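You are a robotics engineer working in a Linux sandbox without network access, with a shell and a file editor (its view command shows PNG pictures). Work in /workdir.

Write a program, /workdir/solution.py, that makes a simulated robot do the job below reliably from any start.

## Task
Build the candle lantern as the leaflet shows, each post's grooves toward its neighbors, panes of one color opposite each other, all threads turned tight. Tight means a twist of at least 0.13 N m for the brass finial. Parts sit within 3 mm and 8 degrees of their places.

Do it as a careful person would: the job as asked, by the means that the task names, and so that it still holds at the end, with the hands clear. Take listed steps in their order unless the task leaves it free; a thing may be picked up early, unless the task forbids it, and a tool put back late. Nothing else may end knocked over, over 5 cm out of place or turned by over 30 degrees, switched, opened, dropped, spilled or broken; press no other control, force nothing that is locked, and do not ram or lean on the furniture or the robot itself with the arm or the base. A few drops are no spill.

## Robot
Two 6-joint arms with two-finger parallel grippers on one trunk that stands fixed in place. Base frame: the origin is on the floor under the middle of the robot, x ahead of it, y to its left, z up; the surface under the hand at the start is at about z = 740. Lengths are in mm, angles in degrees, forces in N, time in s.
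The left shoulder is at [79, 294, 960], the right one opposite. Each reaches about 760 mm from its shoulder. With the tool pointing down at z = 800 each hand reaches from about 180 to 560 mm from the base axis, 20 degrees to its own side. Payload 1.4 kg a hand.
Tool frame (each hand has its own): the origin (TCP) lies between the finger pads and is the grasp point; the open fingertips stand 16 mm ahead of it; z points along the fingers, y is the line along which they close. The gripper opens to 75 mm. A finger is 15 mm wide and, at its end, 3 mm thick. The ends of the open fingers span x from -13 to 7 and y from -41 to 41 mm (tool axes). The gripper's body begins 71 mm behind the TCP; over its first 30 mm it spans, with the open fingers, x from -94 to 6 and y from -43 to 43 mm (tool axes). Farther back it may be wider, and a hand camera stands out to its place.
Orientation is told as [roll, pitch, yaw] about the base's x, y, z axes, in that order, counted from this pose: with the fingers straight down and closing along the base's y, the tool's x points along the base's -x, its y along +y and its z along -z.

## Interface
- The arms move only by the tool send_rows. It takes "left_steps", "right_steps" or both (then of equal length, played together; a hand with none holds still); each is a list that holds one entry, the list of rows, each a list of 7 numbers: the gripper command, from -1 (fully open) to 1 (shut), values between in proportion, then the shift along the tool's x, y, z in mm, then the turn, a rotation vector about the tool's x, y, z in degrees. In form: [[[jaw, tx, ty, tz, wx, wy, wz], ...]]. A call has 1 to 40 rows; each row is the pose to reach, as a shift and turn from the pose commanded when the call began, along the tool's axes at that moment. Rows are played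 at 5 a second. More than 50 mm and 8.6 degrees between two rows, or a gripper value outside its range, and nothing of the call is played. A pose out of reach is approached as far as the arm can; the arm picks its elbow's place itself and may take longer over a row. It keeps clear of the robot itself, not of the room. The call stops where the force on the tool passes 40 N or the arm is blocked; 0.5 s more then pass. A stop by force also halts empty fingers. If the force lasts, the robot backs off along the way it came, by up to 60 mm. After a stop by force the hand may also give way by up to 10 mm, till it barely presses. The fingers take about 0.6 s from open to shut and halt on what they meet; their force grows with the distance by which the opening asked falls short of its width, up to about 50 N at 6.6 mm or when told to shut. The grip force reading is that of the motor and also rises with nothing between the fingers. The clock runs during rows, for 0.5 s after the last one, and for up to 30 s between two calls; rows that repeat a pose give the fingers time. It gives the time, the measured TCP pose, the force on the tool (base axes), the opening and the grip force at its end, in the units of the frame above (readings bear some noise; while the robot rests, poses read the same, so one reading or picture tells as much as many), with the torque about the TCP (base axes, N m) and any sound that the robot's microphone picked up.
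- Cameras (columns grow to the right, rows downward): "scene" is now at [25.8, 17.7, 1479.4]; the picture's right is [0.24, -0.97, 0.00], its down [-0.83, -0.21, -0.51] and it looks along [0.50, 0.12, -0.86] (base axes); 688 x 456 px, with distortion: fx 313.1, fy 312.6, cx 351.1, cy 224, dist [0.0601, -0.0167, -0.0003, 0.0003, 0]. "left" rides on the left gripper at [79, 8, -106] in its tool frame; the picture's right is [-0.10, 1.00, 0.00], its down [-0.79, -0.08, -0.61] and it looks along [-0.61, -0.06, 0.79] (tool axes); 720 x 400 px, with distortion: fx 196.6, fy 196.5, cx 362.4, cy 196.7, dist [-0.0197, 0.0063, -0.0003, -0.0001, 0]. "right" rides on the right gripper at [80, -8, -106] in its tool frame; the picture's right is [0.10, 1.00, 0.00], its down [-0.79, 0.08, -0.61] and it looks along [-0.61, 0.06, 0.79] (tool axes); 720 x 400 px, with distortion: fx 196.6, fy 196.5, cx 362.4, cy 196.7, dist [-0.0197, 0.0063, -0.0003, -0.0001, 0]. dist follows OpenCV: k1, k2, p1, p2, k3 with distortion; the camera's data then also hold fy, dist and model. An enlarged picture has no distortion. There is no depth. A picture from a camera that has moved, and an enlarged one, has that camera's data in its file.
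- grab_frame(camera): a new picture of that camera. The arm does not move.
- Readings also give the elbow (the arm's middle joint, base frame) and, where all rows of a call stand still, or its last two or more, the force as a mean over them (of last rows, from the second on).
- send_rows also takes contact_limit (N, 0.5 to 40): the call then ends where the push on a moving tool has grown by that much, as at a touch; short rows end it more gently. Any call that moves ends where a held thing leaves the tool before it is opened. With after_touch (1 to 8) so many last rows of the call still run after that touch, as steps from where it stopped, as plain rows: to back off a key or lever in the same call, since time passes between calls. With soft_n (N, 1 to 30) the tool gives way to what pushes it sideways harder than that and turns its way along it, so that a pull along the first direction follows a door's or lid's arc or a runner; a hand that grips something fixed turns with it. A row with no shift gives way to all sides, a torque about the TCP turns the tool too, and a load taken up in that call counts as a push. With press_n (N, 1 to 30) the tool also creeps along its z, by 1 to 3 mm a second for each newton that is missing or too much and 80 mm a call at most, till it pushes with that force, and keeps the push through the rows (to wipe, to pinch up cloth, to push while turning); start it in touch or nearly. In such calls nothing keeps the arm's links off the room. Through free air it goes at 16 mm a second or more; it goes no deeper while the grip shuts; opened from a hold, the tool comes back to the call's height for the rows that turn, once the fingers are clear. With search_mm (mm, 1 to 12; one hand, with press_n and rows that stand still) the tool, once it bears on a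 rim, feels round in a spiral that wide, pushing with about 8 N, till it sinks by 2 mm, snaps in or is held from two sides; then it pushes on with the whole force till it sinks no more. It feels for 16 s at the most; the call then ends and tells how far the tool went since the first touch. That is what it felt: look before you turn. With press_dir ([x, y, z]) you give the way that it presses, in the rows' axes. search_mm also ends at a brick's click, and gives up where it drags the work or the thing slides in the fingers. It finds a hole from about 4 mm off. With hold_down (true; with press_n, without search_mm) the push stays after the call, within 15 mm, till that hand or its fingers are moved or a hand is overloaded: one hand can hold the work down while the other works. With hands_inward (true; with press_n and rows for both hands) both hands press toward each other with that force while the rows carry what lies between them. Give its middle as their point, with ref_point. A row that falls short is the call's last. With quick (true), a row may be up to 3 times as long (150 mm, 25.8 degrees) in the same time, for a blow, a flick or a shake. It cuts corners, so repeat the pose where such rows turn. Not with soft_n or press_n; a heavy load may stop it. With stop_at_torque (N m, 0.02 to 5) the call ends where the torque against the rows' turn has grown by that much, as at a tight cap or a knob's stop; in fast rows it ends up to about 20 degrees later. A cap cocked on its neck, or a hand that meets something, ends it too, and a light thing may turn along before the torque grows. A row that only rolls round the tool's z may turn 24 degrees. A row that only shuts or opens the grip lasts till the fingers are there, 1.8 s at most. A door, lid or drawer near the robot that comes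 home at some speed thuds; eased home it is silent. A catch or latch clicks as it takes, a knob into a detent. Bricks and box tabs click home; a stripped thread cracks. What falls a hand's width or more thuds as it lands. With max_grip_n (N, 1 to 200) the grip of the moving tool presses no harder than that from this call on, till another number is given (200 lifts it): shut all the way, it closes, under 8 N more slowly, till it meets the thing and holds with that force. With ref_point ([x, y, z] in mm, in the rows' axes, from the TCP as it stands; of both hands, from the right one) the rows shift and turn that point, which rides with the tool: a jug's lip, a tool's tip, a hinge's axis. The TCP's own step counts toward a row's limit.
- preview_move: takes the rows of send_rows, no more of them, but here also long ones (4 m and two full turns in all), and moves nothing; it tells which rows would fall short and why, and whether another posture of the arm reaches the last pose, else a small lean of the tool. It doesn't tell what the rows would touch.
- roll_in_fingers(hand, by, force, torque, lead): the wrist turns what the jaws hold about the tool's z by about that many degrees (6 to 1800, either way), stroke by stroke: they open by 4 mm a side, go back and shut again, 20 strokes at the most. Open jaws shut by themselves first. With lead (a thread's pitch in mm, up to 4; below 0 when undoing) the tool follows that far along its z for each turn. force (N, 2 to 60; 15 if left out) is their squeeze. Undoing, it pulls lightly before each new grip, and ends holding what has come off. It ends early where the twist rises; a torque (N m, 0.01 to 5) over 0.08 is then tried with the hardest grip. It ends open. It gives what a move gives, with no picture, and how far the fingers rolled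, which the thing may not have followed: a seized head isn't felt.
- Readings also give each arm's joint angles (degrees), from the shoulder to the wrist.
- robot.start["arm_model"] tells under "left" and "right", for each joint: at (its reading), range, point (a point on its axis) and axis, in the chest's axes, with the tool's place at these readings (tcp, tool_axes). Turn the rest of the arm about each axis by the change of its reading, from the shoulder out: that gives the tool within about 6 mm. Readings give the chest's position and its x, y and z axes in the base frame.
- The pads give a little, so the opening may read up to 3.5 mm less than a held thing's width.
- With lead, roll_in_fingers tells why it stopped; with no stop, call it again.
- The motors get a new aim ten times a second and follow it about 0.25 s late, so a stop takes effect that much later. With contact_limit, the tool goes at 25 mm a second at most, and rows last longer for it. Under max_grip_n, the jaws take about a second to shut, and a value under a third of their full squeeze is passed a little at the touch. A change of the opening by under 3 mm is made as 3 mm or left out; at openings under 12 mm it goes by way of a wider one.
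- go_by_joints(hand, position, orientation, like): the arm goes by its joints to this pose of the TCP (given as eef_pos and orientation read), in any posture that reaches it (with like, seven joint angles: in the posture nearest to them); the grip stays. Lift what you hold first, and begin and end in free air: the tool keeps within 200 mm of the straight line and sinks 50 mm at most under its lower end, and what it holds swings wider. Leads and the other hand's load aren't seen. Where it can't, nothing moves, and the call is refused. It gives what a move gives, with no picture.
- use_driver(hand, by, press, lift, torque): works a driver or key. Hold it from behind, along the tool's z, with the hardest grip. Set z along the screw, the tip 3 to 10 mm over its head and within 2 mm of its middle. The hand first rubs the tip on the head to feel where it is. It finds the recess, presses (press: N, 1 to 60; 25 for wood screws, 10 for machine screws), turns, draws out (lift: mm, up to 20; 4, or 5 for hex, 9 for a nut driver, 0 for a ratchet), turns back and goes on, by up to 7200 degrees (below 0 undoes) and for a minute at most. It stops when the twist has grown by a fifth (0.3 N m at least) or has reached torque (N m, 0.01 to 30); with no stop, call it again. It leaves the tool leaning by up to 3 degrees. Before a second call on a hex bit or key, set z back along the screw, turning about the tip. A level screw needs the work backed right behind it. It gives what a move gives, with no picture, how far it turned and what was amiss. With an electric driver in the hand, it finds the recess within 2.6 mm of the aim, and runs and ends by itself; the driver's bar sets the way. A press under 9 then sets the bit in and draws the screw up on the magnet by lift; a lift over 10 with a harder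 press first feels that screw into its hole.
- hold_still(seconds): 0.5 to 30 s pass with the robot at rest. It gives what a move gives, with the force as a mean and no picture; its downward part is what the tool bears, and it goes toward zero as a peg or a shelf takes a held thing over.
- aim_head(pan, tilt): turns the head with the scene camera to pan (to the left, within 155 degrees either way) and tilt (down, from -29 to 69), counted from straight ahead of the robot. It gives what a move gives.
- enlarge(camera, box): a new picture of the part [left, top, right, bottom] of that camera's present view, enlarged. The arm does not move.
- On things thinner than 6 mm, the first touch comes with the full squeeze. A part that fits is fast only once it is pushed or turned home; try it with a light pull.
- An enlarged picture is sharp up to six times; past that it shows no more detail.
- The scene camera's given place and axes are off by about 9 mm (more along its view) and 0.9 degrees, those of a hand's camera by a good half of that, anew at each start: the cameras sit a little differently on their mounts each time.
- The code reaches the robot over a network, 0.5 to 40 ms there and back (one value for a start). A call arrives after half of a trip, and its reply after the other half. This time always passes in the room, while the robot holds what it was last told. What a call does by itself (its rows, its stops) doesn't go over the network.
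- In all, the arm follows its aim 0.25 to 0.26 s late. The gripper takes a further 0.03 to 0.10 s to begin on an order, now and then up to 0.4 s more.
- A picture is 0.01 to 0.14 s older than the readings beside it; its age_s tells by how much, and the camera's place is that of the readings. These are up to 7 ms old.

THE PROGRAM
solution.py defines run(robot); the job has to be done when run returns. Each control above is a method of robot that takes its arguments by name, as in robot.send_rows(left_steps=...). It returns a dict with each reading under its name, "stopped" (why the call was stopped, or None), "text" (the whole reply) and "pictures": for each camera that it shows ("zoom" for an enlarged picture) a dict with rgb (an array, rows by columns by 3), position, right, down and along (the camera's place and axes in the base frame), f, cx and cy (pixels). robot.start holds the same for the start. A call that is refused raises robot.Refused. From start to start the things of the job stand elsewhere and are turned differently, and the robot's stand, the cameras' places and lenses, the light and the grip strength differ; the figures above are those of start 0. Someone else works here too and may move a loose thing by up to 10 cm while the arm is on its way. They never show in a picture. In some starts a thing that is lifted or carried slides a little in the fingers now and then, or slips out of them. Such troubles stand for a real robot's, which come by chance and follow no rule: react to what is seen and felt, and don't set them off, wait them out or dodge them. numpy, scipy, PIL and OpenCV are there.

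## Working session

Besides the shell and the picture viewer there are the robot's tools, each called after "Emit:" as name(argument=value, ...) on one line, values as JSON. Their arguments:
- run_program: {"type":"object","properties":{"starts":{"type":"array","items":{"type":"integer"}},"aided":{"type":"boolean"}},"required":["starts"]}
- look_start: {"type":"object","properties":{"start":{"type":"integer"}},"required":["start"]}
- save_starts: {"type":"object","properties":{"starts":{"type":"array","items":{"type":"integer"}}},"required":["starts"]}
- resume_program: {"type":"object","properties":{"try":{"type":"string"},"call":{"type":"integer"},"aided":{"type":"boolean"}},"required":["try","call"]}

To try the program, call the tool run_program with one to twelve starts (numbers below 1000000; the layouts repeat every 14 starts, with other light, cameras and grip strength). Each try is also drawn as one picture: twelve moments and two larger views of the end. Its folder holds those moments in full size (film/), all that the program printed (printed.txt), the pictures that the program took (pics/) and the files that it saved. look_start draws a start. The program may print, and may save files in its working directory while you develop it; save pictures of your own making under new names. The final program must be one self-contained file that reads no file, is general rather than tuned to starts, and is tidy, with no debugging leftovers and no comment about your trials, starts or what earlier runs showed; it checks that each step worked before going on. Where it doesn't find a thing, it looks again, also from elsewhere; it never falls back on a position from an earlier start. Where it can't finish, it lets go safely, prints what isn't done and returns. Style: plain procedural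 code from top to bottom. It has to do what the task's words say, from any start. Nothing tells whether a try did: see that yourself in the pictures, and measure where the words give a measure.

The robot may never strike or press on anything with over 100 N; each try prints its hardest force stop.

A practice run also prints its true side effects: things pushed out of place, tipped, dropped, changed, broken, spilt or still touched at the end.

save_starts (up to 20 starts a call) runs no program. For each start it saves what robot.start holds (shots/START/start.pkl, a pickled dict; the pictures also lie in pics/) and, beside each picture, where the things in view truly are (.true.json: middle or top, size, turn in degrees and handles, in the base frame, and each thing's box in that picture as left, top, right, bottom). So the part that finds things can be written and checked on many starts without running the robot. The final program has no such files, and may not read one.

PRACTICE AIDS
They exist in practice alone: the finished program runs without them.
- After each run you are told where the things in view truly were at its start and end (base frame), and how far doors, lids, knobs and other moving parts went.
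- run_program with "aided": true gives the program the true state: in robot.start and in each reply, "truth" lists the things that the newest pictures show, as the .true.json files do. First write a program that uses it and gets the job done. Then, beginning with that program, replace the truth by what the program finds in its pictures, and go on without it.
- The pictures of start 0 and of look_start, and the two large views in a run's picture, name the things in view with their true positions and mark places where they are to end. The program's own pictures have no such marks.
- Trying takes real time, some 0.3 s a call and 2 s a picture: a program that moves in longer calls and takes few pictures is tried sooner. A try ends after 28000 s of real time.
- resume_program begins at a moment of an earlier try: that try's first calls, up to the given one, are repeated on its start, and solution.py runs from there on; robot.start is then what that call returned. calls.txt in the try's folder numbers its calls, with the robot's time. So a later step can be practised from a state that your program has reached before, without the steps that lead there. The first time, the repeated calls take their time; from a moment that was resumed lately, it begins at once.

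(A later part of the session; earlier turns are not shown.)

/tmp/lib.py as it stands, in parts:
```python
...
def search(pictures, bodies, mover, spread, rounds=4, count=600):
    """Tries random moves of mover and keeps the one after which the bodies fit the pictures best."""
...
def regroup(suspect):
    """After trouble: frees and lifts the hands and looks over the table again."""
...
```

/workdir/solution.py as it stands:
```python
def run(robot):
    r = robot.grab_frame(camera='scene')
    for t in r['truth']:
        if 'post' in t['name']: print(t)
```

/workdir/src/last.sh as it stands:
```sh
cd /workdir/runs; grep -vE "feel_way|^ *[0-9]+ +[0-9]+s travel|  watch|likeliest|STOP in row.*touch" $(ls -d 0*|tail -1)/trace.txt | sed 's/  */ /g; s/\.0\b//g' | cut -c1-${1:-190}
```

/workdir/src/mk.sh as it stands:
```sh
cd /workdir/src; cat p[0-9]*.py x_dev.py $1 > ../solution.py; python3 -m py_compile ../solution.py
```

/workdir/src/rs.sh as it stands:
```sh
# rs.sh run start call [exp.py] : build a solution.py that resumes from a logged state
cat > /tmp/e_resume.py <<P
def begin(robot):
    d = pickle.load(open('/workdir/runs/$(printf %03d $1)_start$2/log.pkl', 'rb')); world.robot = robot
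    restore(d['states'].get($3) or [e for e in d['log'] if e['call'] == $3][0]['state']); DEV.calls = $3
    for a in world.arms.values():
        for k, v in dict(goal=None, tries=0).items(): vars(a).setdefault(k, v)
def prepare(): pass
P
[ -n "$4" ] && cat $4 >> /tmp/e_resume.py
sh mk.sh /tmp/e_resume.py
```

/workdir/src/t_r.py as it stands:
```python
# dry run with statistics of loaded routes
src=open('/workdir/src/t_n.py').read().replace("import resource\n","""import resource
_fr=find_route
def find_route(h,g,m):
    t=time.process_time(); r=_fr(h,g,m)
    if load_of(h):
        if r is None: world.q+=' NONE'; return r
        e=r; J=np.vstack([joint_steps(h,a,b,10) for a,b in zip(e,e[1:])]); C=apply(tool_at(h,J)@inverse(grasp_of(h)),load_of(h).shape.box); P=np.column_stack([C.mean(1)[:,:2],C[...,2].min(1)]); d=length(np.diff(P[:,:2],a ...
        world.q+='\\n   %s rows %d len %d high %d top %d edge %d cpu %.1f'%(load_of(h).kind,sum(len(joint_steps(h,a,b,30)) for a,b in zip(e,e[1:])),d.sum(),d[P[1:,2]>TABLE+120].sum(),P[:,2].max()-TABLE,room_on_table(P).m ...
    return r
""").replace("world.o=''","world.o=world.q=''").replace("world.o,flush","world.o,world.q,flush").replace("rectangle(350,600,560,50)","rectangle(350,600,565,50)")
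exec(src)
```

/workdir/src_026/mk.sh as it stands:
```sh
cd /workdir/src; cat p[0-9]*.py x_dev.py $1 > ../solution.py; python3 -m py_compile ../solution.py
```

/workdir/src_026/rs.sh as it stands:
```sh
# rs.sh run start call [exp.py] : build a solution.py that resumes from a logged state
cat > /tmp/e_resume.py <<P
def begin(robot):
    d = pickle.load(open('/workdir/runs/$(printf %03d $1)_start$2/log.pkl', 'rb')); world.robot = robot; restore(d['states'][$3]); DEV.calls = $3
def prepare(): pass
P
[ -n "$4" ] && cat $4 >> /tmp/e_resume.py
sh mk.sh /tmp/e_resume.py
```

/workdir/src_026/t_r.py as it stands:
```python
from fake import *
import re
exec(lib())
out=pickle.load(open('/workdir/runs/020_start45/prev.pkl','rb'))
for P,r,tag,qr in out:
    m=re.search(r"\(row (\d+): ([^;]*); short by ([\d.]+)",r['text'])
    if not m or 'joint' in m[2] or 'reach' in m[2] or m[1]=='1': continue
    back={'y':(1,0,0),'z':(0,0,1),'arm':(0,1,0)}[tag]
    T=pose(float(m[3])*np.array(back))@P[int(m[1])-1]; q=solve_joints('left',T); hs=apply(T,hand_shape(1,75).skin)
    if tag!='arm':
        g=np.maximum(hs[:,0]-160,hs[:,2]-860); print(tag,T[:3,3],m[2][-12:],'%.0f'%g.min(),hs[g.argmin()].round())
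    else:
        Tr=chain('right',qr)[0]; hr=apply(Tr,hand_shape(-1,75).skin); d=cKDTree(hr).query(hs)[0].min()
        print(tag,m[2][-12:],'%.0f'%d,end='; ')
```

```bash
cd /workdir/src; export OMP_NUM_THREADS=1; (python3 t_r.py 2 9 > /tmp/a.txt 2>&1 &) ; python3 t_r.py 12 5 > /tmp/b.txt 2>&1; sleep 20; cat /tmp/a.txt /tmp/b.txt | grep -v "finial\|cup\|candle" | cut -c1-200; cat > /tmp/x.py <<'E'
STEPS[:] = STEPS[7:8]
_p0 = persist
def persist(step, *a):
    regroup(None); _p0(step, *a)
E
sh rs.sh 57 131 1105 /tmp/x.py
```

```text
L2 [300. -30.] 42s sim 656 155MB  fi:r15/4^ ba:l20/0^ cu:r25/2(278 0.7) ca:l40/5(312 0.8) po:r25/1(303 0.8) po:l30/1(253 0.8) po:l55/2(249 0.9) po:r35/4(239 0.8) po:r20/1* pi:l25/0(283 0.7) pi:l30/1(2
   base rows 18 len 381 high 0 top 73 edge 85 cpu 0.6
   post rows 18 len 300 high 135 top 176 edge 34 cpu 0.4
   post rows 14 len 247 high 166 top 181 edge 35 cpu 0.4
   post rows 26 len 373 high 79 top 182 edge 135 cpu 0.8
   post rows 13 len 169 high 82 top 177 edge 135 cpu 0.3
   pink pane rows 27 len 402 high 169 top 181 edge 35 cpu 1.1
   pink pane rows 29 len 402 high 177 top 182 edge 67 cpu 0.5
   teal pane rows 18 len 340 high 73 top 172 edge 84 cpu 0.4
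   teal pane rows 21 len 431 high 186 top 183 edge 85 cpu 0.5
   frame rows 22 len 387 high 201 top 184 edge 84 cpu 0.8
L9 [330.   0.] 41s sim 660 195MB  fr:r10/4^ ba:l20/0^ cu:l25/3(288 1.0) ca:l30/1(264 0.9) po:r50/1(263 0.8) po:l50/1(226 0.7) po:r55/2(245 0.9) po:l60/5(255 0.9) po:r20/1* pi:l25/0(316 0.8) pi:l35/1(2
   frame rows 19 len 383 high 0 top 73 edge 132 cpu 0.2
   base rows 14 len 287 high 0 top 72 edge 115 cpu 0.1
   post rows 19 len 404 high 184 top 183 edge 65 cpu 0.7
   post rows 19 len 273 high 78 top 175 edge 165 cpu 0.3
   post rows 20 len 421 high 149 top 185 edge 64 cpu 0.4
   post rows 16 len 282 high 65 top 175 edge 165 cpu 0.3
   pink pane rows 30 len 470 high 187 top 192 edge 65 cpu 0.5
   pink pane rows 30 len 441 high 139 top 193 edge 153 cpu 0.5
   teal pane rows 21 len 431 high 79 top 176 edge 114 cpu 0.4
   teal pane rows 25 len 602 high 177 top 183 edge 115 cpu 0.6
   frame rows 20 len 414 high 183 top 180 edge 108 cpu 0.5
L12 [300. -30.] 41s sim 644 161MB  fi:r15/4^ ba:l20/0^ cu:l25/3(281 0.8) ca:l30/1(316 0.8) po:r25/1(268 0.7) po:r25/1(297 0.9) po:l35/1(222 0.5) po:r25/4(270 1.0) po:r20/1* pi:l25/0(267 0.6) pi:l30/1(
   base rows 12 len 283 high 0 top 78 edge 85 cpu 0.7
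   post rows 16 len 327 high 179 top 182 edge 34 cpu 0.8
   post rows 20 len 328 high 147 top 178 edge 34 cpu 0.5
   post rows 14 len 188 high 67 top 186 edge 135 cpu 0.4
   post rows 17 len 177 high 74 top 180 edge 134 cpu 0.5
   pink pane rows 28 len 458 high 183 top 183 edge 34 cpu 1.1
   pink pane rows 30 len 462 high 95 top 180 edge 135 cpu 0.7
   teal pane rows 20 len 404 high 106 top 185 edge 78 cpu 0.3
   teal pane rows 26 len 579 high 226 top 190 edge 85 cpu 0.5
   frame rows 14 len 188 high 176 top 179 edge 85 cpu 0.9
L5 [300. -30.] 50s sim 631 168MB  fr:r10/4^ ba:l20/0^ cu:l25/3(588 0.6) ca:l30/1(284 0.9) po:r25/1(290 0.6) po:r25/1(278 0.9) po:r35/1(271 1.0) po:l40/4(230 0.6) po:r20/1* pi:l25/0(299 0.7) pi:l30/1(2
   frame rows 21 len 420 high 0 top 72 edge 80 cpu 0.3
   base rows 14 len 277 high 0 top 73 edge 84 cpu 0.2
   post rows 17 len 320 high 172 top 187 edge 35 cpu 0.5
   post rows 20 len 334 high 158 top 176 edge 35 cpu 0.4
   post rows 16 len 216 high 76 top 181 edge 135 cpu 0.5
   post rows 14 len 251 high 81 top 178 edge 135 cpu 0.4
   pink pane rows 32 len 680 high 167 top 190 edge 34 cpu 0.8
   pink pane rows 27 len 545 high 92 top 183 edge 134 cpu 1.0
   teal pane rows 23 len 462 high 99 top 175 edge 85 cpu 0.7
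   teal pane rows 26 len 595 high 160 top 182 edge 85 cpu 0.5
   frame rows 24 len 418 high 187 top 180 edge 84 cpu 0.6
```

Emit:
resume_program(try="057_start131", call=1105)

```text
start 131: the program ran to its end; ended at 1641 s after 66 calls; force stops 0; side effects: none; picture: runs/059_start131/film.png
truly, at the start (base frame, mm): lantern base middle [539.0, 126.0, 820.0], turned -104.0 degrees; grooved post middle [578.0, -19.0, 814.0], turned -120.0 degrees; grooved post middle [553.0, -62.0, 814.0], turned -120.0 degrees; grooved post middle [527.0, -105.0, 814.0], turned -120.0 degrees; grooved post middle [502.0, -148.0, 814.0], turned -120.0 degrees; candle cup middle [452.0, 261.0, 749.0], turned 74.0 degrees; pillar candle middle [291.0, 350.0, 774.0], turned 137.0 degrees; pink pane middle [408.0, 468.0, 808.0], turned -115.0 degrees; teal pane middle [490.0, 431.0, 808.0], turned -115.0 degrees; pink pane middle [454.0, 448.0, 808.0], turned -115.0 degrees; teal pane middle [536.0, 410.0, 808.0], turned -115.0 degrees; top frame middle [364.0, -27.0, 745.0], turned 3.0 degrees; brass finial middle [400.0, 184.0, 752.0], turned 15.0 degrees; brass finial middle [309.0, 89.0, 752.0], turned 23.0 degrees; brass finial middle [349.0, -143.0, 752.0], turned 25.0 degrees; brass finial middle [475.0, -306.0, 752.0], turned 155.0 degrees
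truly, at the end (base frame, mm): lantern base middle [313.0, -39.0, 820.0], turned -94.0 degrees; grooved post middle [359.0, -93.0, 818.0], turned 86.0 degrees; grooved post middle [366.0, 7.0, 818.0], turned 176.0 degrees; grooved post middle [259.0, -86.0, 818.0], turned -5.0 degrees; grooved post middle [266.0, 15.0, 818.0], turned -94.0 degrees; candle cup middle [313.0, -38.0, 765.0], turned -31.0 degrees; pillar candle middle [313.0, -39.0, 794.0], turned 31.0 degrees; pink pane middle [310.0, -89.0, 820.0], turned -4.0 degrees; teal pane middle [263.0, -35.0, 820.0], turned 86.0 degrees; pink pane middle [315.0, 11.0, 820.0], turned 176.0 degrees; teal pane middle [363.0, -42.0, 820.0], turned -94.0 degrees; top frame middle [313.0, -38.0, 885.0], turned -4.0 degrees; brass finial middle [381.0, 270.0, 752.0], turned 75.0 degrees; brass finial middle [282.0, 230.0, 752.0], turned -6.0 degrees; brass finial middle [349.0, -143.0, 752.0], turned 25.0 degrees; brass finial middle [475.0, -306.0, 752.0], turned 155.0 degrees
```

```bash
cd /workdir/src; sh last.sh 160 | grep -v "look\|feel_way\|STOP in" | head -20
sh mk.sh
```

```text
1105 1544s persist fit_parts 
1105 1544s regroup None 
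1122 1557s find_lost scene [('frame', [])]
1130 1577s recognise frame True [326.2 -29.4 884.9] lean 0 base score 1.80 TRUE []
1132 1591s carry frame right tilt 10 cost 0.4 to [ 0. 0. 139. 0. 0. 0.] real 1192
1142 1604s take width 31.3
1171 1641s END real 1238 cpu 19 MB 359
```

Emit:
run_program(starts=[133,134,135,136,137,138,139,140,141,142])

```text
start 133: the program ran to its end; ended at 2110 s after 1559 calls; force stops 0; side effects: none; picture: runs/060_start133/film.png
truly, at the start (base frame, mm): lantern base middle [537.0, 142.0, 820.0], turned 167.0 degrees; grooved post middle [541.0, -65.0, 814.0], turned -90.0 degrees; grooved post middle [541.0, -115.0, 814.0], turned -90.0 degrees; grooved post middle [541.0, -165.0, 814.0], turned -90.0 degrees; grooved post middle [541.0, -215.0, 814.0], turned -90.0 degrees; candle cup middle [392.0, 95.0, 749.0], turned -142.0 degrees; pillar candle middle [353.0, 245.0, 774.0], turned -18.0 degrees; pink pane middle [376.0, 385.0, 808.0], turned -104.0 degrees; teal pane middle [463.0, 364.0, 808.0], turned -104.0 degrees; pink pane middle [424.0, 373.0, 808.0], turned -104.0 degrees; teal pane middle [512.0, 352.0, 808.0], turned -104.0 degrees; top frame middle [367.0, -109.0, 745.0], turned -29.0 degrees; brass finial middle [591.0, -9.0, 752.0], turned 81.0 degrees; brass finial middle [481.0, -351.0, 752.0], turned 77.0 degrees; brass finial middle [638.0, -138.0, 752.0], turned -148.0 degrees; brass finial middle [458.0, -239.0, 752.0], turned 77.0 degrees
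truly, at the end (base frame, mm): lantern base middle [326.0, -40.0, 820.0], turned -180.0 degrees; grooved post middle [276.0, -91.0, 818.0], turned 0.0 degrees; grooved post middle [375.0, 10.0, 818.0], turned 179.0 degrees; grooved post middle [275.0, 9.0, 818.0], turned -92.0 degrees; grooved post middle [376.0, -90.0, 818.0], turned 89.0 degrees; candle cup middle [326.0, -40.0, 765.0], turned -129.0 degrees; pillar candle middle [326.0, -41.0, 794.0], turned -62.0 degrees; pink pane middle [275.0, -40.0, 820.0], turned 91.0 degrees; teal pane middle [325.0, 9.0, 820.0], turned -179.0 degrees; pink pane middle [376.0, -40.0, 820.0], turned 91.0 degrees; teal pane middle [326.0, -90.0, 820.0], turned -179.0 degrees; top frame middle [326.0, -40.0, 885.0], turned -90.0 degrees; brass finial middle [376.0, 10.0, 902.0], turned 42.0 degrees; brass finial middle [276.0, 9.0, 902.0], turned 96.0 degrees; brass finial middle [276.0, -91.0, 902.0], turned -100.0 degrees; brass finial middle [376.0, -90.0, 902.0], turned 25.0 degrees
Trying again: the frame slipped out of the fingers

start 134: the program ran to its end; ended at 2133 s after 1736 calls; force stops 0; side effects: none; picture: runs/060_start134/film.png
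truly, at the start (base frame, mm): lantern base middle [452.0, -3.0, 820.0], turned 28.0 degrees; grooved post middle [484.0, -216.0, 814.0], turned -135.0 degrees; grooved post middle [449.0, -251.0, 814.0], turned -135.0 degrees; grooved post middle [414.0, -286.0, 814.0], turned -135.0 degrees; grooved post middle [378.0, -322.0, 814.0], turned -135.0 degrees; candle cup middle [527.0, 169.0, 749.0], turned -65.0 degrees; pillar candle middle [589.0, 97.0, 774.0], turned -176.0 degrees; pink pane middle [676.0, 180.0, 808.0], turned -137.0 degrees; teal pane middle [737.0, 114.0, 808.0], turned -137.0 degrees; pink pane middle [710.0, 143.0, 808.0], turned -137.0 degrees; teal pane middle [771.0, 77.0, 808.0], turned -137.0 degrees; top frame middle [630.0, -103.0, 745.0], turned -137.0 degrees; brass finial middle [549.0, -263.0, 752.0], turned -54.0 degrees; brass finial middle [309.0, -297.0, 752.0], turned 71.0 degrees; brass finial middle [354.0, -241.0, 752.0], turned -80.0 degrees; brass finial middle [367.0, -88.0, 752.0], turned 34.0 degrees
truly, at the end (base frame, mm): lantern base middle [430.0, 33.0, 820.0], turned -2.0 degrees; grooved post middle [381.0, 84.0, 818.0], turned -93.0 degrees; grooved post middle [478.0, -19.0, 818.0], turned 88.0 degrees; grooved post middle [481.0, 81.0, 818.0], turned 176.0 degrees; grooved post middle [378.0, -16.0, 818.0], turned -2.0 degrees; pillar candle middle [430.0, 32.0, 794.0], turned 150.0 degrees; pink pane middle [428.0, -17.0, 820.0], turned 178.0 degrees; teal pane middle [379.0, 34.0, 820.0], turned 88.0 degrees; pink pane middle [431.0, 83.0, 820.0], turned 178.0 degrees; teal pane middle [480.0, 31.0, 820.0], turned 88.0 degrees; top frame middle [431.0, 33.0, 885.0], turned -92.0 degrees; brass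 finial middle [381.0, 84.0, 902.0], turned 23.0 degrees; brass finial middle [378.0, -16.0, 902.0], turned 76.0 degrees; brass finial middle [478.0, -19.0, 902.0], turned 153.0 degrees; brass finial middle [481.0, 81.0, 902.0], turned -26.0 degrees
Trying again: the finial 2 slipped out of the fingers

start 135: the program ran to its end; ended at 1900 s after 1527 calls; force stops 0; side effects: none; picture: runs/060_start135/film.png
truly, at the start (base frame, mm): lantern base middle [525.0, 218.0, 820.0], turned -74.0 degrees; grooved post middle [657.0, 64.0, 814.0], turned -88.0 degrees; grooved post middle [659.0, 14.0, 814.0], turned -88.0 degrees; grooved post middle [660.0, -36.0, 814.0], turned -88.0 degrees; grooved post middle [662.0, -86.0, 814.0], turned -88.0 degrees; candle cup middle [369.0, 228.0, 749.0], turned 46.0 degrees; pillar candle middle [653.0, 265.0, 774.0], turned -115.0 degrees; pink pane middle [444.0, 423.0, 808.0], turned -91.0 degrees; teal pane middle [534.0, 422.0, 808.0], turned -91.0 degrees; pink pane middle [494.0, 423.0, 808.0], turned -91.0 degrees; teal pane middle [584.0, 421.0, 808.0], turned -91.0 degrees; top frame middle [411.0, -42.0, 745.0], turned 37.0 degrees; brass finial middle [439.0, -261.0, 752.0], turned 37.0 degrees; brass finial middle [458.0, -206.0, 752.0], turned 67.0 degrees; brass finial middle [562.0, -198.0, 752.0], turned -97.0 degrees; brass finial middle [386.0, -202.0, 752.0], turned -137.0 degrees
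truly, at the end (base frame, mm): lantern base middle [372.0, 20.0, 820.0], turned -91.0 degrees; grooved post middle [423.0, 69.0, 818.0], turned 178.0 degrees; grooved post middle [421.0, -31.0, 818.0], turned 89.0 degrees; grooved post middle [322.0, -29.0, 818.0], turned -2.0 degrees; grooved post middle [323.0, 70.0, 818.0], turned -91.0 degrees; candle cup middle [372.0, 20.0, 765.0], turned 59.0 degrees; pillar candle middle [372.0, 20.0, 794.0], turned -132.0 degrees; pink pane middle [373.0, 70.0, 820.0], turned 179.0 degrees; teal pane middle [323.0, 20.0, 820.0], turned 90.0 degrees; pink pane middle [371.0, -31.0, 820.0], turned 179.0 degrees; teal pane middle [422.0, 18.0, 820.0], turned 89.0 degrees; top frame middle [373.0, 19.0, 885.0], turned -91.0 degrees; brass finial middle [421.0, -31.0, 902.0], turned -9.0 degrees; brass finial middle [321.0, -30.0, 902.0], turned 99.0 degrees; brass finial middle [323.0, 70.0, 902.0], turned -78.0 degrees; brass finial middle [423.0, 69.0, 902.0], turned 150.0 degrees

start 136: the program ran to its end; ended at 2010 s after 1549 calls; force stops 0; side effects: none; picture: runs/060_start136/film.png
truly, at the start (base frame, mm): lantern base middle [523.0, 227.0, 820.0], turned -132.0 degrees; grooved post middle [642.0, 71.0, 814.0], turned -86.0 degrees; grooved post middle [646.0, 21.0, 814.0], turned -86.0 degrees; grooved post middle [650.0, -29.0, 814.0], turned -86.0 degrees; grooved post middle [654.0, -78.0, 814.0], turned -86.0 degrees; candle cup middle [636.0, 424.0, 749.0], turned 68.0 degrees; pillar candle middle [301.0, 248.0, 774.0], turned 84.0 degrees; pink pane middle [381.0, 461.0, 808.0], turned -70.0 degrees; teal pane middle [466.0, 492.0, 808.0], turned -70.0 degrees; pink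 pane middle [428.0, 478.0, 808.0], turned -70.0 degrees; teal pane middle [513.0, 509.0, 808.0], turned -70.0 degrees; top frame middle [387.0, -61.0, 745.0], turned 168.0 degrees; brass finial middle [553.0, 74.0, 752.0], turned -77.0 degrees; brass finial middle [566.0, -185.0, 752.0], turned 51.0 degrees; brass finial middle [618.0, -169.0, 752.0], turned 171.0 degrees; brass finial middle [493.0, -280.0, 752.0], turned -21.0 degrees
truly, at the end (base frame, mm): lantern base middle [325.0, -22.0, 820.0], turned -180.0 degrees; grooved post middle [374.0, 28.0, 818.0], turned -179.0 degrees; grooved post middle [375.0, -72.0, 818.0], turned 91.0 degrees; grooved post middle [275.0, -73.0, 818.0], turned 0.0 degrees; grooved post middle [274.0, 28.0, 818.0], turned -92.0 degrees; pillar candle middle [325.0, -22.0, 794.0], turned -5.0 degrees; pink pane middle [274.0, -22.0, 820.0], turned 90.0 degrees; teal pane middle [324.0, 28.0, 820.0], turned -180.0 degrees; pink pane middle [375.0, -22.0, 820.0], turned 90.0 degrees; teal pane middle [324.0, -73.0, 820.0], turned -180.0 degrees; top frame middle [325.0, -22.0, 885.0], turned -90.0 degrees; brass finial middle [275.0, -72.0, 902.0], turned -157.0 degrees; brass finial middle [274.0, 28.0, 902.0], turned 59.0 degrees; brass finial middle [374.0, 28.0, 902.0], turned -122.0 degrees; brass finial middle [375.0, -72.0, 902.0], turned 90.0 degrees

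start 137: the program ran to its end; ended at 1950 s after 1511 calls; force stops 0; side effects: none; picture: runs/060_start137/film.png
truly, at the start (base frame, mm): lantern base middle [507.0, 20.0, 820.0], turned -2.0 degrees; grooved post middle [573.0, -107.0, 814.0], turned -103.0 degrees; grooved post middle [561.0, -155.0, 814.0], turned -103.0 degrees; grooved post middle [550.0, -204.0, 814.0], turned -103.0 degrees; grooved post middle [539.0, -253.0, 814.0], turned -103.0 degrees; candle cup middle [376.0, 111.0, 749.0], turned -21.0 degrees; pillar candle middle [591.0, 154.0, 774.0], turned 103.0 degrees; pink pane middle [354.0, 264.0, 808.0], turned -86.0 degrees; teal pane middle [444.0, 270.0, 808.0], turned -86.0 degrees; pink pane middle [404.0, 267.0, 808.0], turned -86.0 degrees; teal pane middle [494.0, 273.0, 808.0], turned -86.0 degrees; top frame middle [414.0, -166.0, 745.0], turned -6.0 degrees; brass finial middle [360.0, -14.0, 752.0], turned -110.0 degrees; brass finial middle [524.0, -318.0, 752.0], turned 106.0 degrees; brass finial middle [294.0, -269.0, 752.0], turned -84.0 degrees; brass finial middle [457.0, -299.0, 752.0], turned -2.0 degrees
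truly, at the end (base frame, mm): lantern base middle [324.0, 12.0, 820.0], turned 2.0 degrees; grooved post middle [376.0, -36.0, 818.0], turned 90.0 degrees; grooved post middle [276.0, -39.0, 818.0], turned 2.0 degrees; grooved post middle [273.0, 61.0, 818.0], turned -88.0 degrees; grooved post middle [373.0, 64.0, 818.0], turned -178.0 degrees; candle cup middle [324.0, 12.0, 765.0], turned 158.0 degrees; pillar candle middle [324.0, 12.0, 794.0], turned 57.0 degrees; pink pane middle [274.0, 11.0, 820.0], turned -88.0 degrees; teal pane middle [322.0, 63.0, 820.0], turned 2.0 degrees; pink pane middle [375.0, 14.0, 820.0], turned -88.0 degrees; teal pane middle [325.0, -37.0, 820.0], turned 2.0 degrees; top frame middle [325.0, 13.0, 885.0], turned -89.0 degrees; brass finial middle [373.0, 64.0, 902.0], turned -166.0 degrees; brass finial middle [276.0, -39.0, 902.0], turned 172.0 degrees; brass finial middle [273.0, 61.0, 902.0], turned -107.0 degrees; brass finial middle [376.0, -36.0, 902.0], turned -58.0 degrees

start 138: the program ran to its end; ended at 2241 s after 1710 calls; force stops 0; side effects: none; picture: runs/060_start138/film.png
truly, at the start (base frame, mm): lantern base middle [538.0, 110.0, 820.0], turned -97.0 degrees; grooved post middle [536.0, -26.0, 814.0], turned -105.0 degrees; grooved post middle [523.0, -74.0, 814.0], turned -105.0 degrees; grooved post middle [510.0, -123.0, 814.0], turned -105.0 degrees; grooved post middle [497.0, -171.0, 814.0], turned -105.0 degrees; candle cup middle [628.0, 265.0, 749.0], turned -110.0 degrees; pillar candle middle [508.0, 232.0, 774.0], turned -51.0 degrees; pink pane middle [352.0, 385.0, 808.0], turned -89.0 degrees; teal pane middle [442.0, 387.0, 808.0], turned -89.0 degrees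; pink pane middle [402.0, 386.0, 808.0], turned -89.0 degrees; teal pane middle [492.0, 388.0, 808.0], turned -89.0 degrees; top frame middle [368.0, 140.0, 745.0], turned 0.0 degrees; brass finial middle [459.0, -293.0, 752.0], turned -135.0 degrees; brass finial middle [399.0, 1.0, 752.0], turned 124.0 degrees; brass finial middle [390.0, -208.0, 752.0], turned 57.0 degrees; brass finial middle [726.0, -100.0, 752.0], turned -170.0 degrees
truly, at the end (base frame, mm): lantern base middle [357.0, -36.0, 820.0], turned -89.0 degrees; grooved post middle [406.0, 15.0, 818.0], turned -180.0 degrees; grooved post middle [307.0, 13.0, 818.0], turned -91.0 degrees; grooved post middle [407.0, -85.0, 818.0], turned 89.0 degrees; grooved post middle [308.0, -87.0, 818.0], turned 0.0 degrees; candle cup middle [357.0, -36.0, 765.0], turned -170.0 degrees; pillar candle middle [357.0, -36.0, 794.0], turned -95.0 degrees; pink pane middle [307.0, -36.0, 820.0], turned 91.0 degrees; teal pane middle [356.0, 14.0, 820.0], turned -179.0 degrees; pink pane middle [407.0, -35.0, 820.0], turned 91.0 degrees; teal pane middle [357.0, -86.0, 820.0], turned -179.0 degrees; top frame middle [356.0, -35.0, 885.0], turned 1.0 degrees; brass finial middle [306.0, 13.0, 902.0], turned -68.0 degrees; brass finial middle [407.0, -86.0, 902.0], turned -8.0 degrees; brass finial middle [307.0, -87.0, 902.0], turned 46.0 degrees; brass finial middle [406.0, 14.0, 902.0], turned 98.0 degrees
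Trying again: the finial 0 slipped out of the fingers
Trying again: the finial 0 is not where it was

start 139: the program ran to its end; ended at 1993 s after 1512 calls; force stops 0; side effects: none; picture: runs/060_start139/film.png
truly, at the start (base frame, mm): lantern base middle [511.0, -9.0, 820.0], turned 14.0 degrees; grooved post middle [538.0, -160.0, 814.0], turned -87.0 degrees; grooved post middle [541.0, -210.0, 814.0], turned -87.0 degrees; grooved post middle [543.0, -260.0, 814.0], turned -87.0 degrees; grooved post middle [545.0, -310.0, 814.0], turned -87.0 degrees; candle cup middle [328.0, 93.0, 749.0], turned 105.0 degrees; pillar candle middle [633.0, 135.0, 774.0], turned -76.0 degrees; pink pane middle [352.0, 291.0, 808.0], turned -95.0 degrees; teal pane middle [442.0, 283.0, 808.0], turned -95.0 degrees; pink pane middle [402.0, 287.0, 808.0], turned -95.0 degrees; teal pane middle [492.0, 279.0, 808.0], turned -95.0 degrees; top frame middle [379.0, -190.0, 745.0], turned -95.0 degrees; brass finial middle [359.0, -35.0, 752.0], turned -170.0 degrees; brass finial middle [441.0, -414.0, 752.0], turned -19.0 degrees; brass finial middle [496.0, -437.0, 752.0], turned 78.0 degrees; brass finial middle [337.0, -335.0, 752.0], turned 4.0 degrees
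truly, at the end (base frame, mm): lantern base middle [337.0, 10.0, 820.0], turned -3.0 degrees; grooved post middle [390.0, 57.0, 818.0], turned 177.0 degrees; grooved post middle [284.0, -38.0, 818.0], turned -3.0 degrees; grooved post middle [384.0, -43.0, 818.0], turned 86.0 degrees; grooved post middle [290.0, 63.0, 818.0], turned -94.0 degrees; candle cup middle [337.0, 10.0, 765.0], turned 57.0 degrees; pillar candle middle [337.0, 9.0, 794.0], turned -94.0 degrees; pink pane middle [288.0, 13.0, 820.0], turned 87.0 degrees; teal pane middle [339.0, 59.0, 820.0], turned 177.0 degrees; pink pane middle [387.0, 7.0, 820.0], turned 87.0 degrees; teal pane middle [333.0, -41.0, 820.0], turned 177.0 degrees; top frame middle [338.0, 9.0, 885.0], turned -94.0 degrees; brass finial middle [285.0, -38.0, 902.0], turned -137.0 degrees; brass finial middle [384.0, -43.0, 902.0], turned 44.0 degrees; brass finial middle [290.0, 62.0, 902.0], turned 114.0 degrees; brass finial middle [390.0, 57.0, 902.0], turned 109.0 degrees
Trying again: the finial 1 is not where it was

start 140: the program ran to its end; ended at 1874 s after 1462 calls; force stops 0; side effects: none; picture: runs/060_start140/film.png
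truly, at the start (base frame, mm): lantern base middle [500.0, 213.0, 820.0], turned -87.0 degrees; grooved post middle [552.0, 37.0, 814.0], turned -85.0 degrees; grooved post middle [556.0, -13.0, 814.0], turned -85.0 degrees; grooved post middle [561.0, -62.0, 814.0], turned -85.0 degrees; grooved post middle [565.0, -112.0, 814.0], turned -85.0 degrees; candle cup middle [603.0, 373.0, 749.0], turned -162.0 degrees; pillar candle middle [349.0, 234.0, 774.0], turned 71.0 degrees; pink pane middle [370.0, 373.0, 808.0], turned -53.0 degrees; teal pane middle [442.0, 427.0, 808.0], turned -53.0 degrees; pink pane middle [410.0, 403.0, 808.0], turned -53.0 degrees; teal pane middle [482.0, 456.0, 808.0], turned -53.0 degrees; top frame middle [356.0, -18.0, 745.0], turned -120.0 degrees; brass finial middle [415.0, -203.0, 752.0], turned -11.0 degrees; brass finial middle [615.0, 93.0, 752.0], turned 78.0 degrees; brass finial middle [497.0, -207.0, 752.0], turned 117.0 degrees; brass finial middle [669.0, -161.0, 752.0], turned -103.0 degrees
truly, at the end (base frame, mm): lantern base middle [331.0, 9.0, 820.0], turned -90.0 degrees; grooved post middle [281.0, 58.0, 818.0], turned -89.0 degrees; grooved post middle [381.0, 59.0, 818.0], turned -180.0 degrees; grooved post middle [381.0, -41.0, 818.0], turned 90.0 degrees; grooved post middle [281.0, -42.0, 818.0], turned 0.0 degrees; pillar candle middle [332.0, 8.0, 794.0], turned 25.0 degrees; pink pane middle [281.0, 9.0, 820.0], turned -90.0 degrees; teal pane middle [331.0, 59.0, 820.0], turned 1.0 degrees; pink pane middle [381.0, 10.0, 820.0], turned -90.0 degrees; teal pane middle [331.0, -42.0, 820.0], turned 1.0 degrees; top frame middle [331.0, 8.0, 885.0], turned -180.0 degrees; brass finial middle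 [281.0, 59.0, 902.0], turned 118.0 degrees; brass finial middle [381.0, 59.0, 902.0], turned 7.0 degrees; brass finial middle [381.0, -41.0, 902.0], turned -102.0 degrees; brass finial middle [281.0, -41.0, 902.0], turned -83.0 degrees

start 141: the program ran to its end; ended at 1990 s after 1488 calls; force stops 0; side effects: none; picture: runs/060_start141/film.png
truly, at the start (base frame, mm): lantern base middle [401.0, 233.0, 820.0], turned -101.0 degrees; grooved post middle [513.0, 48.0, 814.0], turned -91.0 degrees; grooved post middle [513.0, -2.0, 814.0], turned -91.0 degrees; grooved post middle [512.0, -52.0, 814.0], turned -91.0 degrees; grooved post middle [512.0, -102.0, 814.0], turned -91.0 degrees; candle cup middle [355.0, 416.0, 749.0], turned 167.0 degrees; pillar candle middle [551.0, 306.0, 774.0], turned -147.0 degrees; pink pane middle [436.0, 419.0, 808.0], turned -77.0 degrees; teal pane middle [524.0, 440.0, 808.0], turned -77.0 degrees; pink pane middle [485.0, 430.0, 808.0], turned -77.0 degrees; teal pane middle [572.0, 451.0, 808.0], turned -77.0 degrees; top frame middle [297.0, 17.0, 745.0], turned 29.0 degrees; brass finial middle [580.0, -179.0, 752.0], turned -103.0 degrees; brass finial middle [219.0, 195.0, 752.0], turned -147.0 degrees; brass finial middle [548.0, 149.0, 752.0], turned 161.0 degrees; brass finial middle [365.0, -193.0, 752.0], turned -101.0 degrees
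truly, at the end (base frame, mm): lantern base middle [306.0, 9.0, 820.0], turned 180.0 degrees; grooved post middle [356.0, -42.0, 818.0], turned 90.0 degrees; grooved post middle [356.0, 58.0, 818.0], turned 178.0 degrees; grooved post middle [256.0, 59.0, 818.0], turned -92.0 degrees; grooved post middle [256.0, -41.0, 818.0], turned 0.0 degrees; candle cup middle [306.0, 9.0, 765.0], turned 92.0 degrees; pillar candle middle [306.0, 8.0, 794.0], turned 153.0 degrees; pink pane middle [256.0, 9.0, 820.0], turned 90.0 degrees; teal pane middle [306.0, 58.0, 820.0], turned 180.0 degrees; pink pane middle [356.0, 8.0, 820.0], turned 90.0 degrees; teal pane middle [306.0, -41.0, 820.0], turned 180.0 degrees; top frame middle [307.0, 9.0, 885.0], turned -1.0 degrees; brass finial middle [256.0, 59.0, 902.0], turned -47.0 degrees; brass finial middle [256.0, -41.0, 902.0], turned 146.0 degrees; brass finial middle [356.0, 58.0, 902.0], turned 165.0 degrees; brass finial middle [356.0, -42.0, 902.0], turned -65.0 degrees

start 142: the program ran to its end; ended at 1916 s after 1436 calls; force stops 0; side effects: none; picture: runs/060_start142/film.png
truly, at the start (base frame, mm): lantern base middle [549.0, 161.0, 820.0], turned 162.0 degrees; grooved post middle [492.0, -31.0, 814.0], turned -76.0 degrees; grooved post middle [504.0, -80.0, 814.0], turned -76.0 degrees; grooved post middle [516.0, -128.0, 814.0], turned -76.0 degrees; grooved post middle [529.0, -177.0, 814.0], turned -76.0 degrees; candle cup middle [402.0, 99.0, 749.0], turned -118.0 degrees; pillar candle middle [617.0, -24.0, 774.0], turned -141.0 degrees; pink pane middle [279.0, 323.0, 808.0], turned -86.0 degrees; teal pane middle [369.0, 330.0, 808.0], turned -86.0 degrees; pink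 pane middle [329.0, 327.0, 808.0], turned -86.0 degrees; teal pane middle [419.0, 333.0, 808.0], turned -86.0 degrees; top frame middle [378.0, -382.0, 745.0], turned -92.0 degrees; brass finial middle [528.0, -282.0, 752.0], turned 38.0 degrees; brass finial middle [356.0, -205.0, 752.0], turned -63.0 degrees; brass finial middle [368.0, 7.0, 752.0], turned -160.0 degrees; brass finial middle [670.0, -237.0, 752.0], turned -174.0 degrees
truly, at the end (base frame, mm): lantern base middle [304.0, -41.0, 820.0], turned 179.0 degrees; grooved post middle [254.0, 9.0, 818.0], turned -93.0 degrees; grooved post middle [353.0, -92.0, 818.0], turned 88.0 degrees; grooved post middle [253.0, -91.0, 818.0], turned -1.0 degrees; candle cup middle [304.0, -41.0, 765.0], turned -73.0 degrees; pillar candle middle [305.0, -42.0, 794.0], turned -156.0 degrees; pink pane middle [353.0, -42.0, 820.0], turned 89.0 degrees; teal pane middle [303.0, -92.0, 820.0], turned 180.0 degrees; pink pane middle [253.0, -41.0, 820.0], turned 89.0 degrees; teal pane middle [304.0, 8.0, 820.0], turned 179.0 degrees; top frame middle [304.0, -42.0, 885.0], turned -1.0 degrees; brass finial middle [254.0, 9.0, 902.0], turned 119.0 degrees; brass finial middle [353.0, -92.0, 902.0], turned -73.0 degrees; brass finial middle [253.0, -91.0, 902.0], turned 117.0 degrees; brass finial middle [354.0, 8.0, 902.0], turned 173.0 degrees
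```

```bash
cd /workdir; cp -r src src_060; cd src; cat p8z_turn.py; for s in 133 134 135 136 137 138 139 140 141 142; do echo "== $s $(grep 'END real' ../runs/060_start$s/trace.txt)"; grep -E "felt_twist" ../runs/060_start$s/trace.txt | awk '{printf "%s ", $4}'; echo; done
```

```text
# ---------------------------------------------------------------- screwing a finial down

TIGHT, STROKE_STEP = .2, 7.5


def plan_strokes(finial):
    """The hand, the grasp and the angle for the longest strokes round a finial on its rod."""
    yaws, options = np.arange(360, -360, -STROKE_STEP), []
    for hand in SIDE:
        mover, around = hand_bulk(hand, HANDLING['finial'].opening), surroundings(hand, [finial], [])
        for tilt in (0, 10, 20, 30):
            grasps = pinches([(0, 0, 7)], yaws, [tilt], 2.5)
            T = pose(spot(finial)) @ grasps
            free = (slack(hand, joints_for(hand, T)) > 7) & (slack(hand, joints_for(hand, raised(T, 50))) > 3)
            free[free] = clearance(hand, joints_for(hand, T[free]), mover, around, 10) > 1
            run = max(np.split(np.arange(len(yaws)), np.flatnonzero(~free)), key=len)[1:30]
            if len(run) > 8:
                options.append(Record(hand=hand, grasps=grasps[run], angle=(len(run) - 1) * STROKE_STEP, merit=len(run) - tilt / 10))
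    if not options:
        raise Trouble('there is no room to turn the %s' % finial.name, finial)
    return max(options, key=lambda option: option.merit)


def turn_about(hand, centre, angle, step, **options):
    """Turns the hand about the upright line through centre, clockwise from above."""
    count = max(int(np.ceil(abs(angle) / step)), 1)
    turns = pose(centre) @ upright(yaw=-angle * np.arange(1, count + 1) / count) @ pose(-centre)
    stopped = play(hand, joints_for(hand, turns @ aim_of(hand)), **options)
    if stopped and 'torque' not in stopped:
        raise Trouble('the %s arm was stopped: %s' % (hand, stopped))
    return stopped


def felt_twist(hand, count):
    """The mean of the last and some more readings of the torque about the vertical."""
    readings = [world.reply[hand + '_ft_torque'][2]]
    for _ in range(count - 1):
        rest()
        readings.append(world.reply[hand + '_ft_torque'][2])
    return np.mean(readings)


def snug_up(hand, centre, angle):
    """Turns on in small steps until the twist is well over what is asked. Gives the highest twist that was felt."""
    most = 0.
    for _ in range(int(angle / 4)):
        turn_about(hand, centre, 4, 2)
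        most = max(most, felt_twist(hand, 2))
        if most > TIGHT + .05:
            break
    return most


def screw_down(finial):
    """Turns a finial stroke by stroke until it is tight. The grip is so light that it slips before the thread suffers."""
    plan, how = plan_strokes(finial), HANDLING['finial']
    hand, force = plan.hand, 30.

    def start():
        return pose(spot(finial)) @ plan.grasps[0]

    def turned():
        return (30 - yaw_of(aim_of(hand) @ inverse(start()))) % 360 - 30

    park(OTHER[hand])
    set_jaws(hand, how.opening)
    travel(hand, joints_for(hand, raised(start(), 50)))
    watch(OTHER[hand], corners_of([finial]), start()[:3, 1], joints_for(hand, pose(spot(finial)) @ plan.grasps[::3]))
    look(hand, finial)
    reach_down(hand, finial, start(), 50)
    for stroke in range(int(4300 / plan.angle)):
        look(hand, finial)
        slide_to(hand, start())
        pinch(hand, finial, force)
        twist, overdue = 0, stroke * plan.angle > 2900
        if overdue or turn_about(hand, spot(finial), plan.angle, STROKE_STEP, stop_at_torque=.14):
            twist = snug_up(hand, spot(finial), min(plan.angle - turned(), 64))
        set_jaws(hand, how.opening)
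        if twist > .1:
            finial.tight = twist - max(felt_twist(hand, 5), 0) > TIGHT
            force = min(force * 1.12, 44)
        if finial.tight:
            break
        turn_about(hand, spot(finial), -turned(), 3 * STROKE_STEP, quick=True)
    slide_to(hand, raised(aim_of(hand), 50), 10)
    look(hand, finial)
    if not finial.tight:
        raise Trouble('the %s does not become tight' % finial.name, finial)


== 133 1559 2110s END real 3142 cpu 202 MB 403
0.10 0.14 0.21 0.21 0.02 0.18 0.26 0.00 0.14 0.17 0.11 0.10 0.03 0.00 -0.03 0.06 0.14 0.21 0.24 0.27 0.02 0.19 0.16 0.18 0.19 0.27 0.01 0.17 0.15 0.24 0.25 0.26 0.03 
== 134 1736 2133s END real 3509 cpu 214 MB 416
0.13 0.17 0.12 0.21 0.28 0.02 0.08 0.18 0.15 0.17 0.25 0.32 0.03 0.04 0.02 -0.01 -0.00 0.03 0.10 0.21 0.17 0.24 0.28 0.03 0.20 0.17 0.10 0.06 0.03 0.01 -0.04 0.11 0.21 0.22 0.31 0.02 
== 135 1527 1900s END real 3000 cpu 179 MB 339
0.09 0.12 0.20 0.20 0.24 0.29 -0.01 0.19 0.23 0.26 0.01 0.15 0.20 0.23 0.29 0.02 0.12 0.22 0.30 0.01 
== 136 1549 2010s END real 3157 cpu 174 MB 371
0.17 0.15 0.14 0.08 0.04 0.01 -0.04 0.01 0.12 0.18 0.27 0.01 0.19 0.23 0.17 0.12 0.06 0.04 0.00 -0.01 0.03 0.10 0.18 0.23 0.23 0.29 0.02 0.11 0.14 0.21 0.20 0.23 0.24 0.21 0.22 0.17 0.10 0.10 0.01 -0.01 -0.05 0.05 0.20 0.02 0.20 0.21 0.24 0.23 0.26 0.01 
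== 137 1511 1950s END real 3032 cpu 192 MB 304
0.14 0.12 0.20 0.21 0.24 0.20 0.21 0.18 0.14 0.13 0.08 0.02 -0.01 -0.02 0.07 0.16 0.01 0.18 0.21 0.23 0.28 0.00 0.14 0.18 0.18 0.24 0.25 0.27 0.02 0.14 0.20 0.23 0.28 -0.02 
== 138 1710 2242s END real 3640 cpu 221 MB 403
0.15 0.17 0.10 0.08 0.10 0.08 0.11 0.04 0.11 0.12 0.11 0.11 0.09 0.11 0.12 0.12 -0.01 0.06 0.11 0.12 0.08 0.14 0.14 0.15 0.16 0.14 0.15 0.14 0.26 0.00 0.12 0.21 0.24 0.24 0.27 0.00 0.10 0.14 0.19 0.23 0.27 -0.01 0.01 0.02 0.04 0.02 0.05 0.21 0.11 0.14 0.05 0.04 0.01 0.27 0.01 
== 139 1512 1993s END real 3051 cpu 204 MB 424
0.15 0.21 0.21 0.20 0.21 0.18 0.10 0.08 0.06 0.04 -0.04 -0.00 0.17 0.26 0.01 0.12 0.18 0.21 0.26 0.00 0.11 0.20 0.21 0.28 0.01 0.21 0.23 0.27 0.02 
== 140 1462 1874s END real 2954 cpu 182 MB 323
0.10 0.17 0.23 0.22 0.28 0.00 0.11 0.17 0.24 0.28 0.01 0.13 0.23 0.26 0.01 0.13 0.22 0.26 0.02 
== 141 1488 1990s END real 3121 cpu 180 MB 328
0.13 0.15 0.18 0.21 0.28 0.01 0.12 0.15 0.16 0.21 0.21 0.23 0.18 0.17 0.16 0.08 0.03 0.00 -0.01 0.05 0.16 0.24 0.01 0.14 0.11 0.07 0.06 0.03 -0.06 0.01 0.11 0.17 0.18 0.25 0.24 0.20 0.22 0.12 0.15 0.01 0.14 0.18 0.27 0.01 
== 142 1436 1916s END real 2955 cpu 178 MB 302
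0.11 0.15 0.21 0.23 0.32 0.02 0.11 0.07 0.03 0.01 -0.01 0.12 0.15 0.15 0.24 0.27 0.02 0.12 0.16 0.18 0.29 0.03 0.17 0.20 0.24 0.33 0.02 
```

View /workdir/runs/060_start142/film.png

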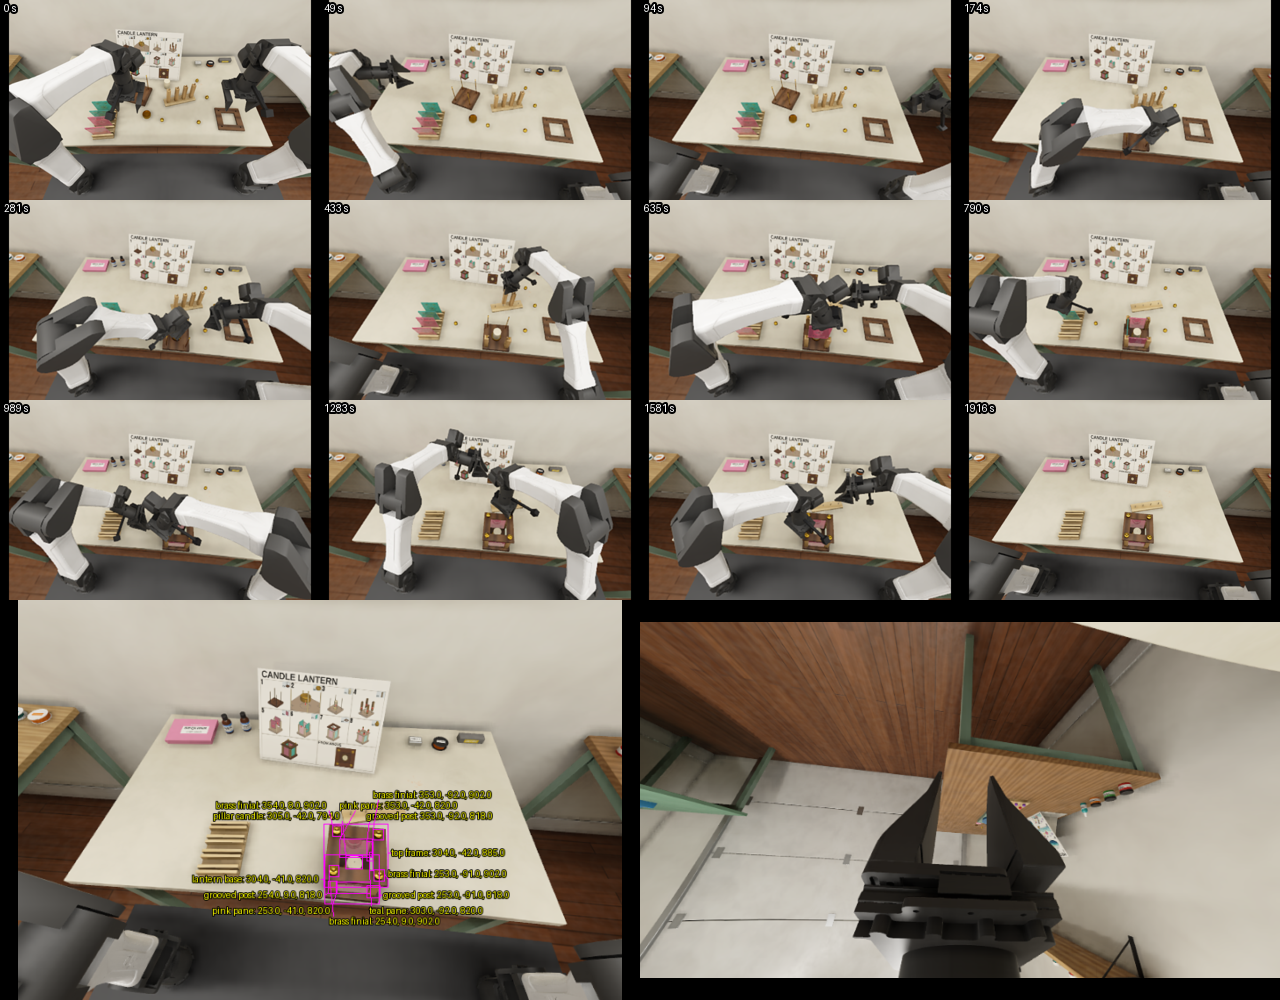

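```bash
cd /workdir/src; n=$(grep -n "screw_down" ../runs/060_start138/trace.txt | cut -d: -f1 | tr '\n' ' '); echo $n; grep -E "screw_down|felt_twist|torque|look|END" ../runs/060_start138/trace.txt | awk '$1>1130' | sed 's/  */ /g' | python3 -c "
import sys,re
o=''
for l in sys.stdin:
    p=l.split()
    if 'screw_down' in l: o+='\n\n'+l.strip()+'\n'
    elif 'felt_twist' in l: o+=p[3]+'/'+p[5]+' '
    elif 'torque' in l: o+='['+p[0]+' T] '
    elif 'look' in l:
        m=re.search(r'at \[(.*)\]',l)
        if m: o+='<'+p[0]+' z'+m.group(1).split()[2]+'> '
print(o)"
```

```text
388 438 462 486
<1136 z150.9> <1146 z150.3> <1156 z150.> [1160 T] 0.15/26.2 0.17/27.2 0.10/26.1 0.08/26.8 0.10/26.3 0.08/26.8 0.11/26.7 0.04/26.7 0.11/26.5 0.12/26.9 0.11/26.6 0.11/26.6 0.09/25.9 0.11/26.4 0.12/27.0 0.12/27.1 -0.01/0.1 <1202 z149.7> [1206 T] 0.06/29.7 0.11/29.9 0.12/29.6 0.08/30.4 0.14/30.0 0.14/29.5 0.15/30.4 0.16/30.4 0.14/30.2 0.15/30.5 0.14/30.3 0.26/31.8 0.00/0.0 <1240 z149.9> 

1240 1590s screw_down finial 1
<1249 z155.> <1256 z155.2> <1266 z154.8> <1276 z154.4> <1286 z154.> <1296 z153.6> <1306 z153.2> <1316 z152.6> <1326 z152.1> <1336 z151.7> <1346 z151.2> <1356 z150.8> [1360 T] 0.12/25.9 0.21/26.5 0.24/25.7 0.24/26.2 0.27/28.6 0.00/0.1 <1380 z150.6> 

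1380 1786s screw_down finial 2
<1389 z155.> <1396 z155.1> <1406 z154.6> <1416 z154.2> <1426 z153.7> <1436 z153.2> <1446 z152.7> <1456 z152.2> <1466 z151.7> <1476 z151.2> <1486 z150.7> <1496 z150.3> [1500 T] 0.10/25.8 0.14/25.5 0.19/25.6 0.23/27.0 0.27/26.7 -0.01/0.0 <1520 z150.1> 

1520 1985s screw_down finial 3
<1528 z154.6> <1534 z154.6> <1543 z154.5> <1552 z154.1> <1561 z153.8> <1570 z153.5> <1579 z153.1> <1588 z152.8> <1597 z152.5> <1606 z152.1> <1615 z151.6> <1624 z151.2> <1633 z150.9> <1642 z150.6> <1651 z150.3> <1660 z149.9> [1664 T] 0.01/26.6 0.02/26.4 0.04/26.7 0.02/26.8 0.05/26.5 0.21/26.9 0.11/28.2 0.14/28.6 0.05/29.5 0.04/29.5 0.01/0.1 <1693 z149.6> [1697 T] 0.27/31.5 0.01/0.0 <1708 z149.8> 
```

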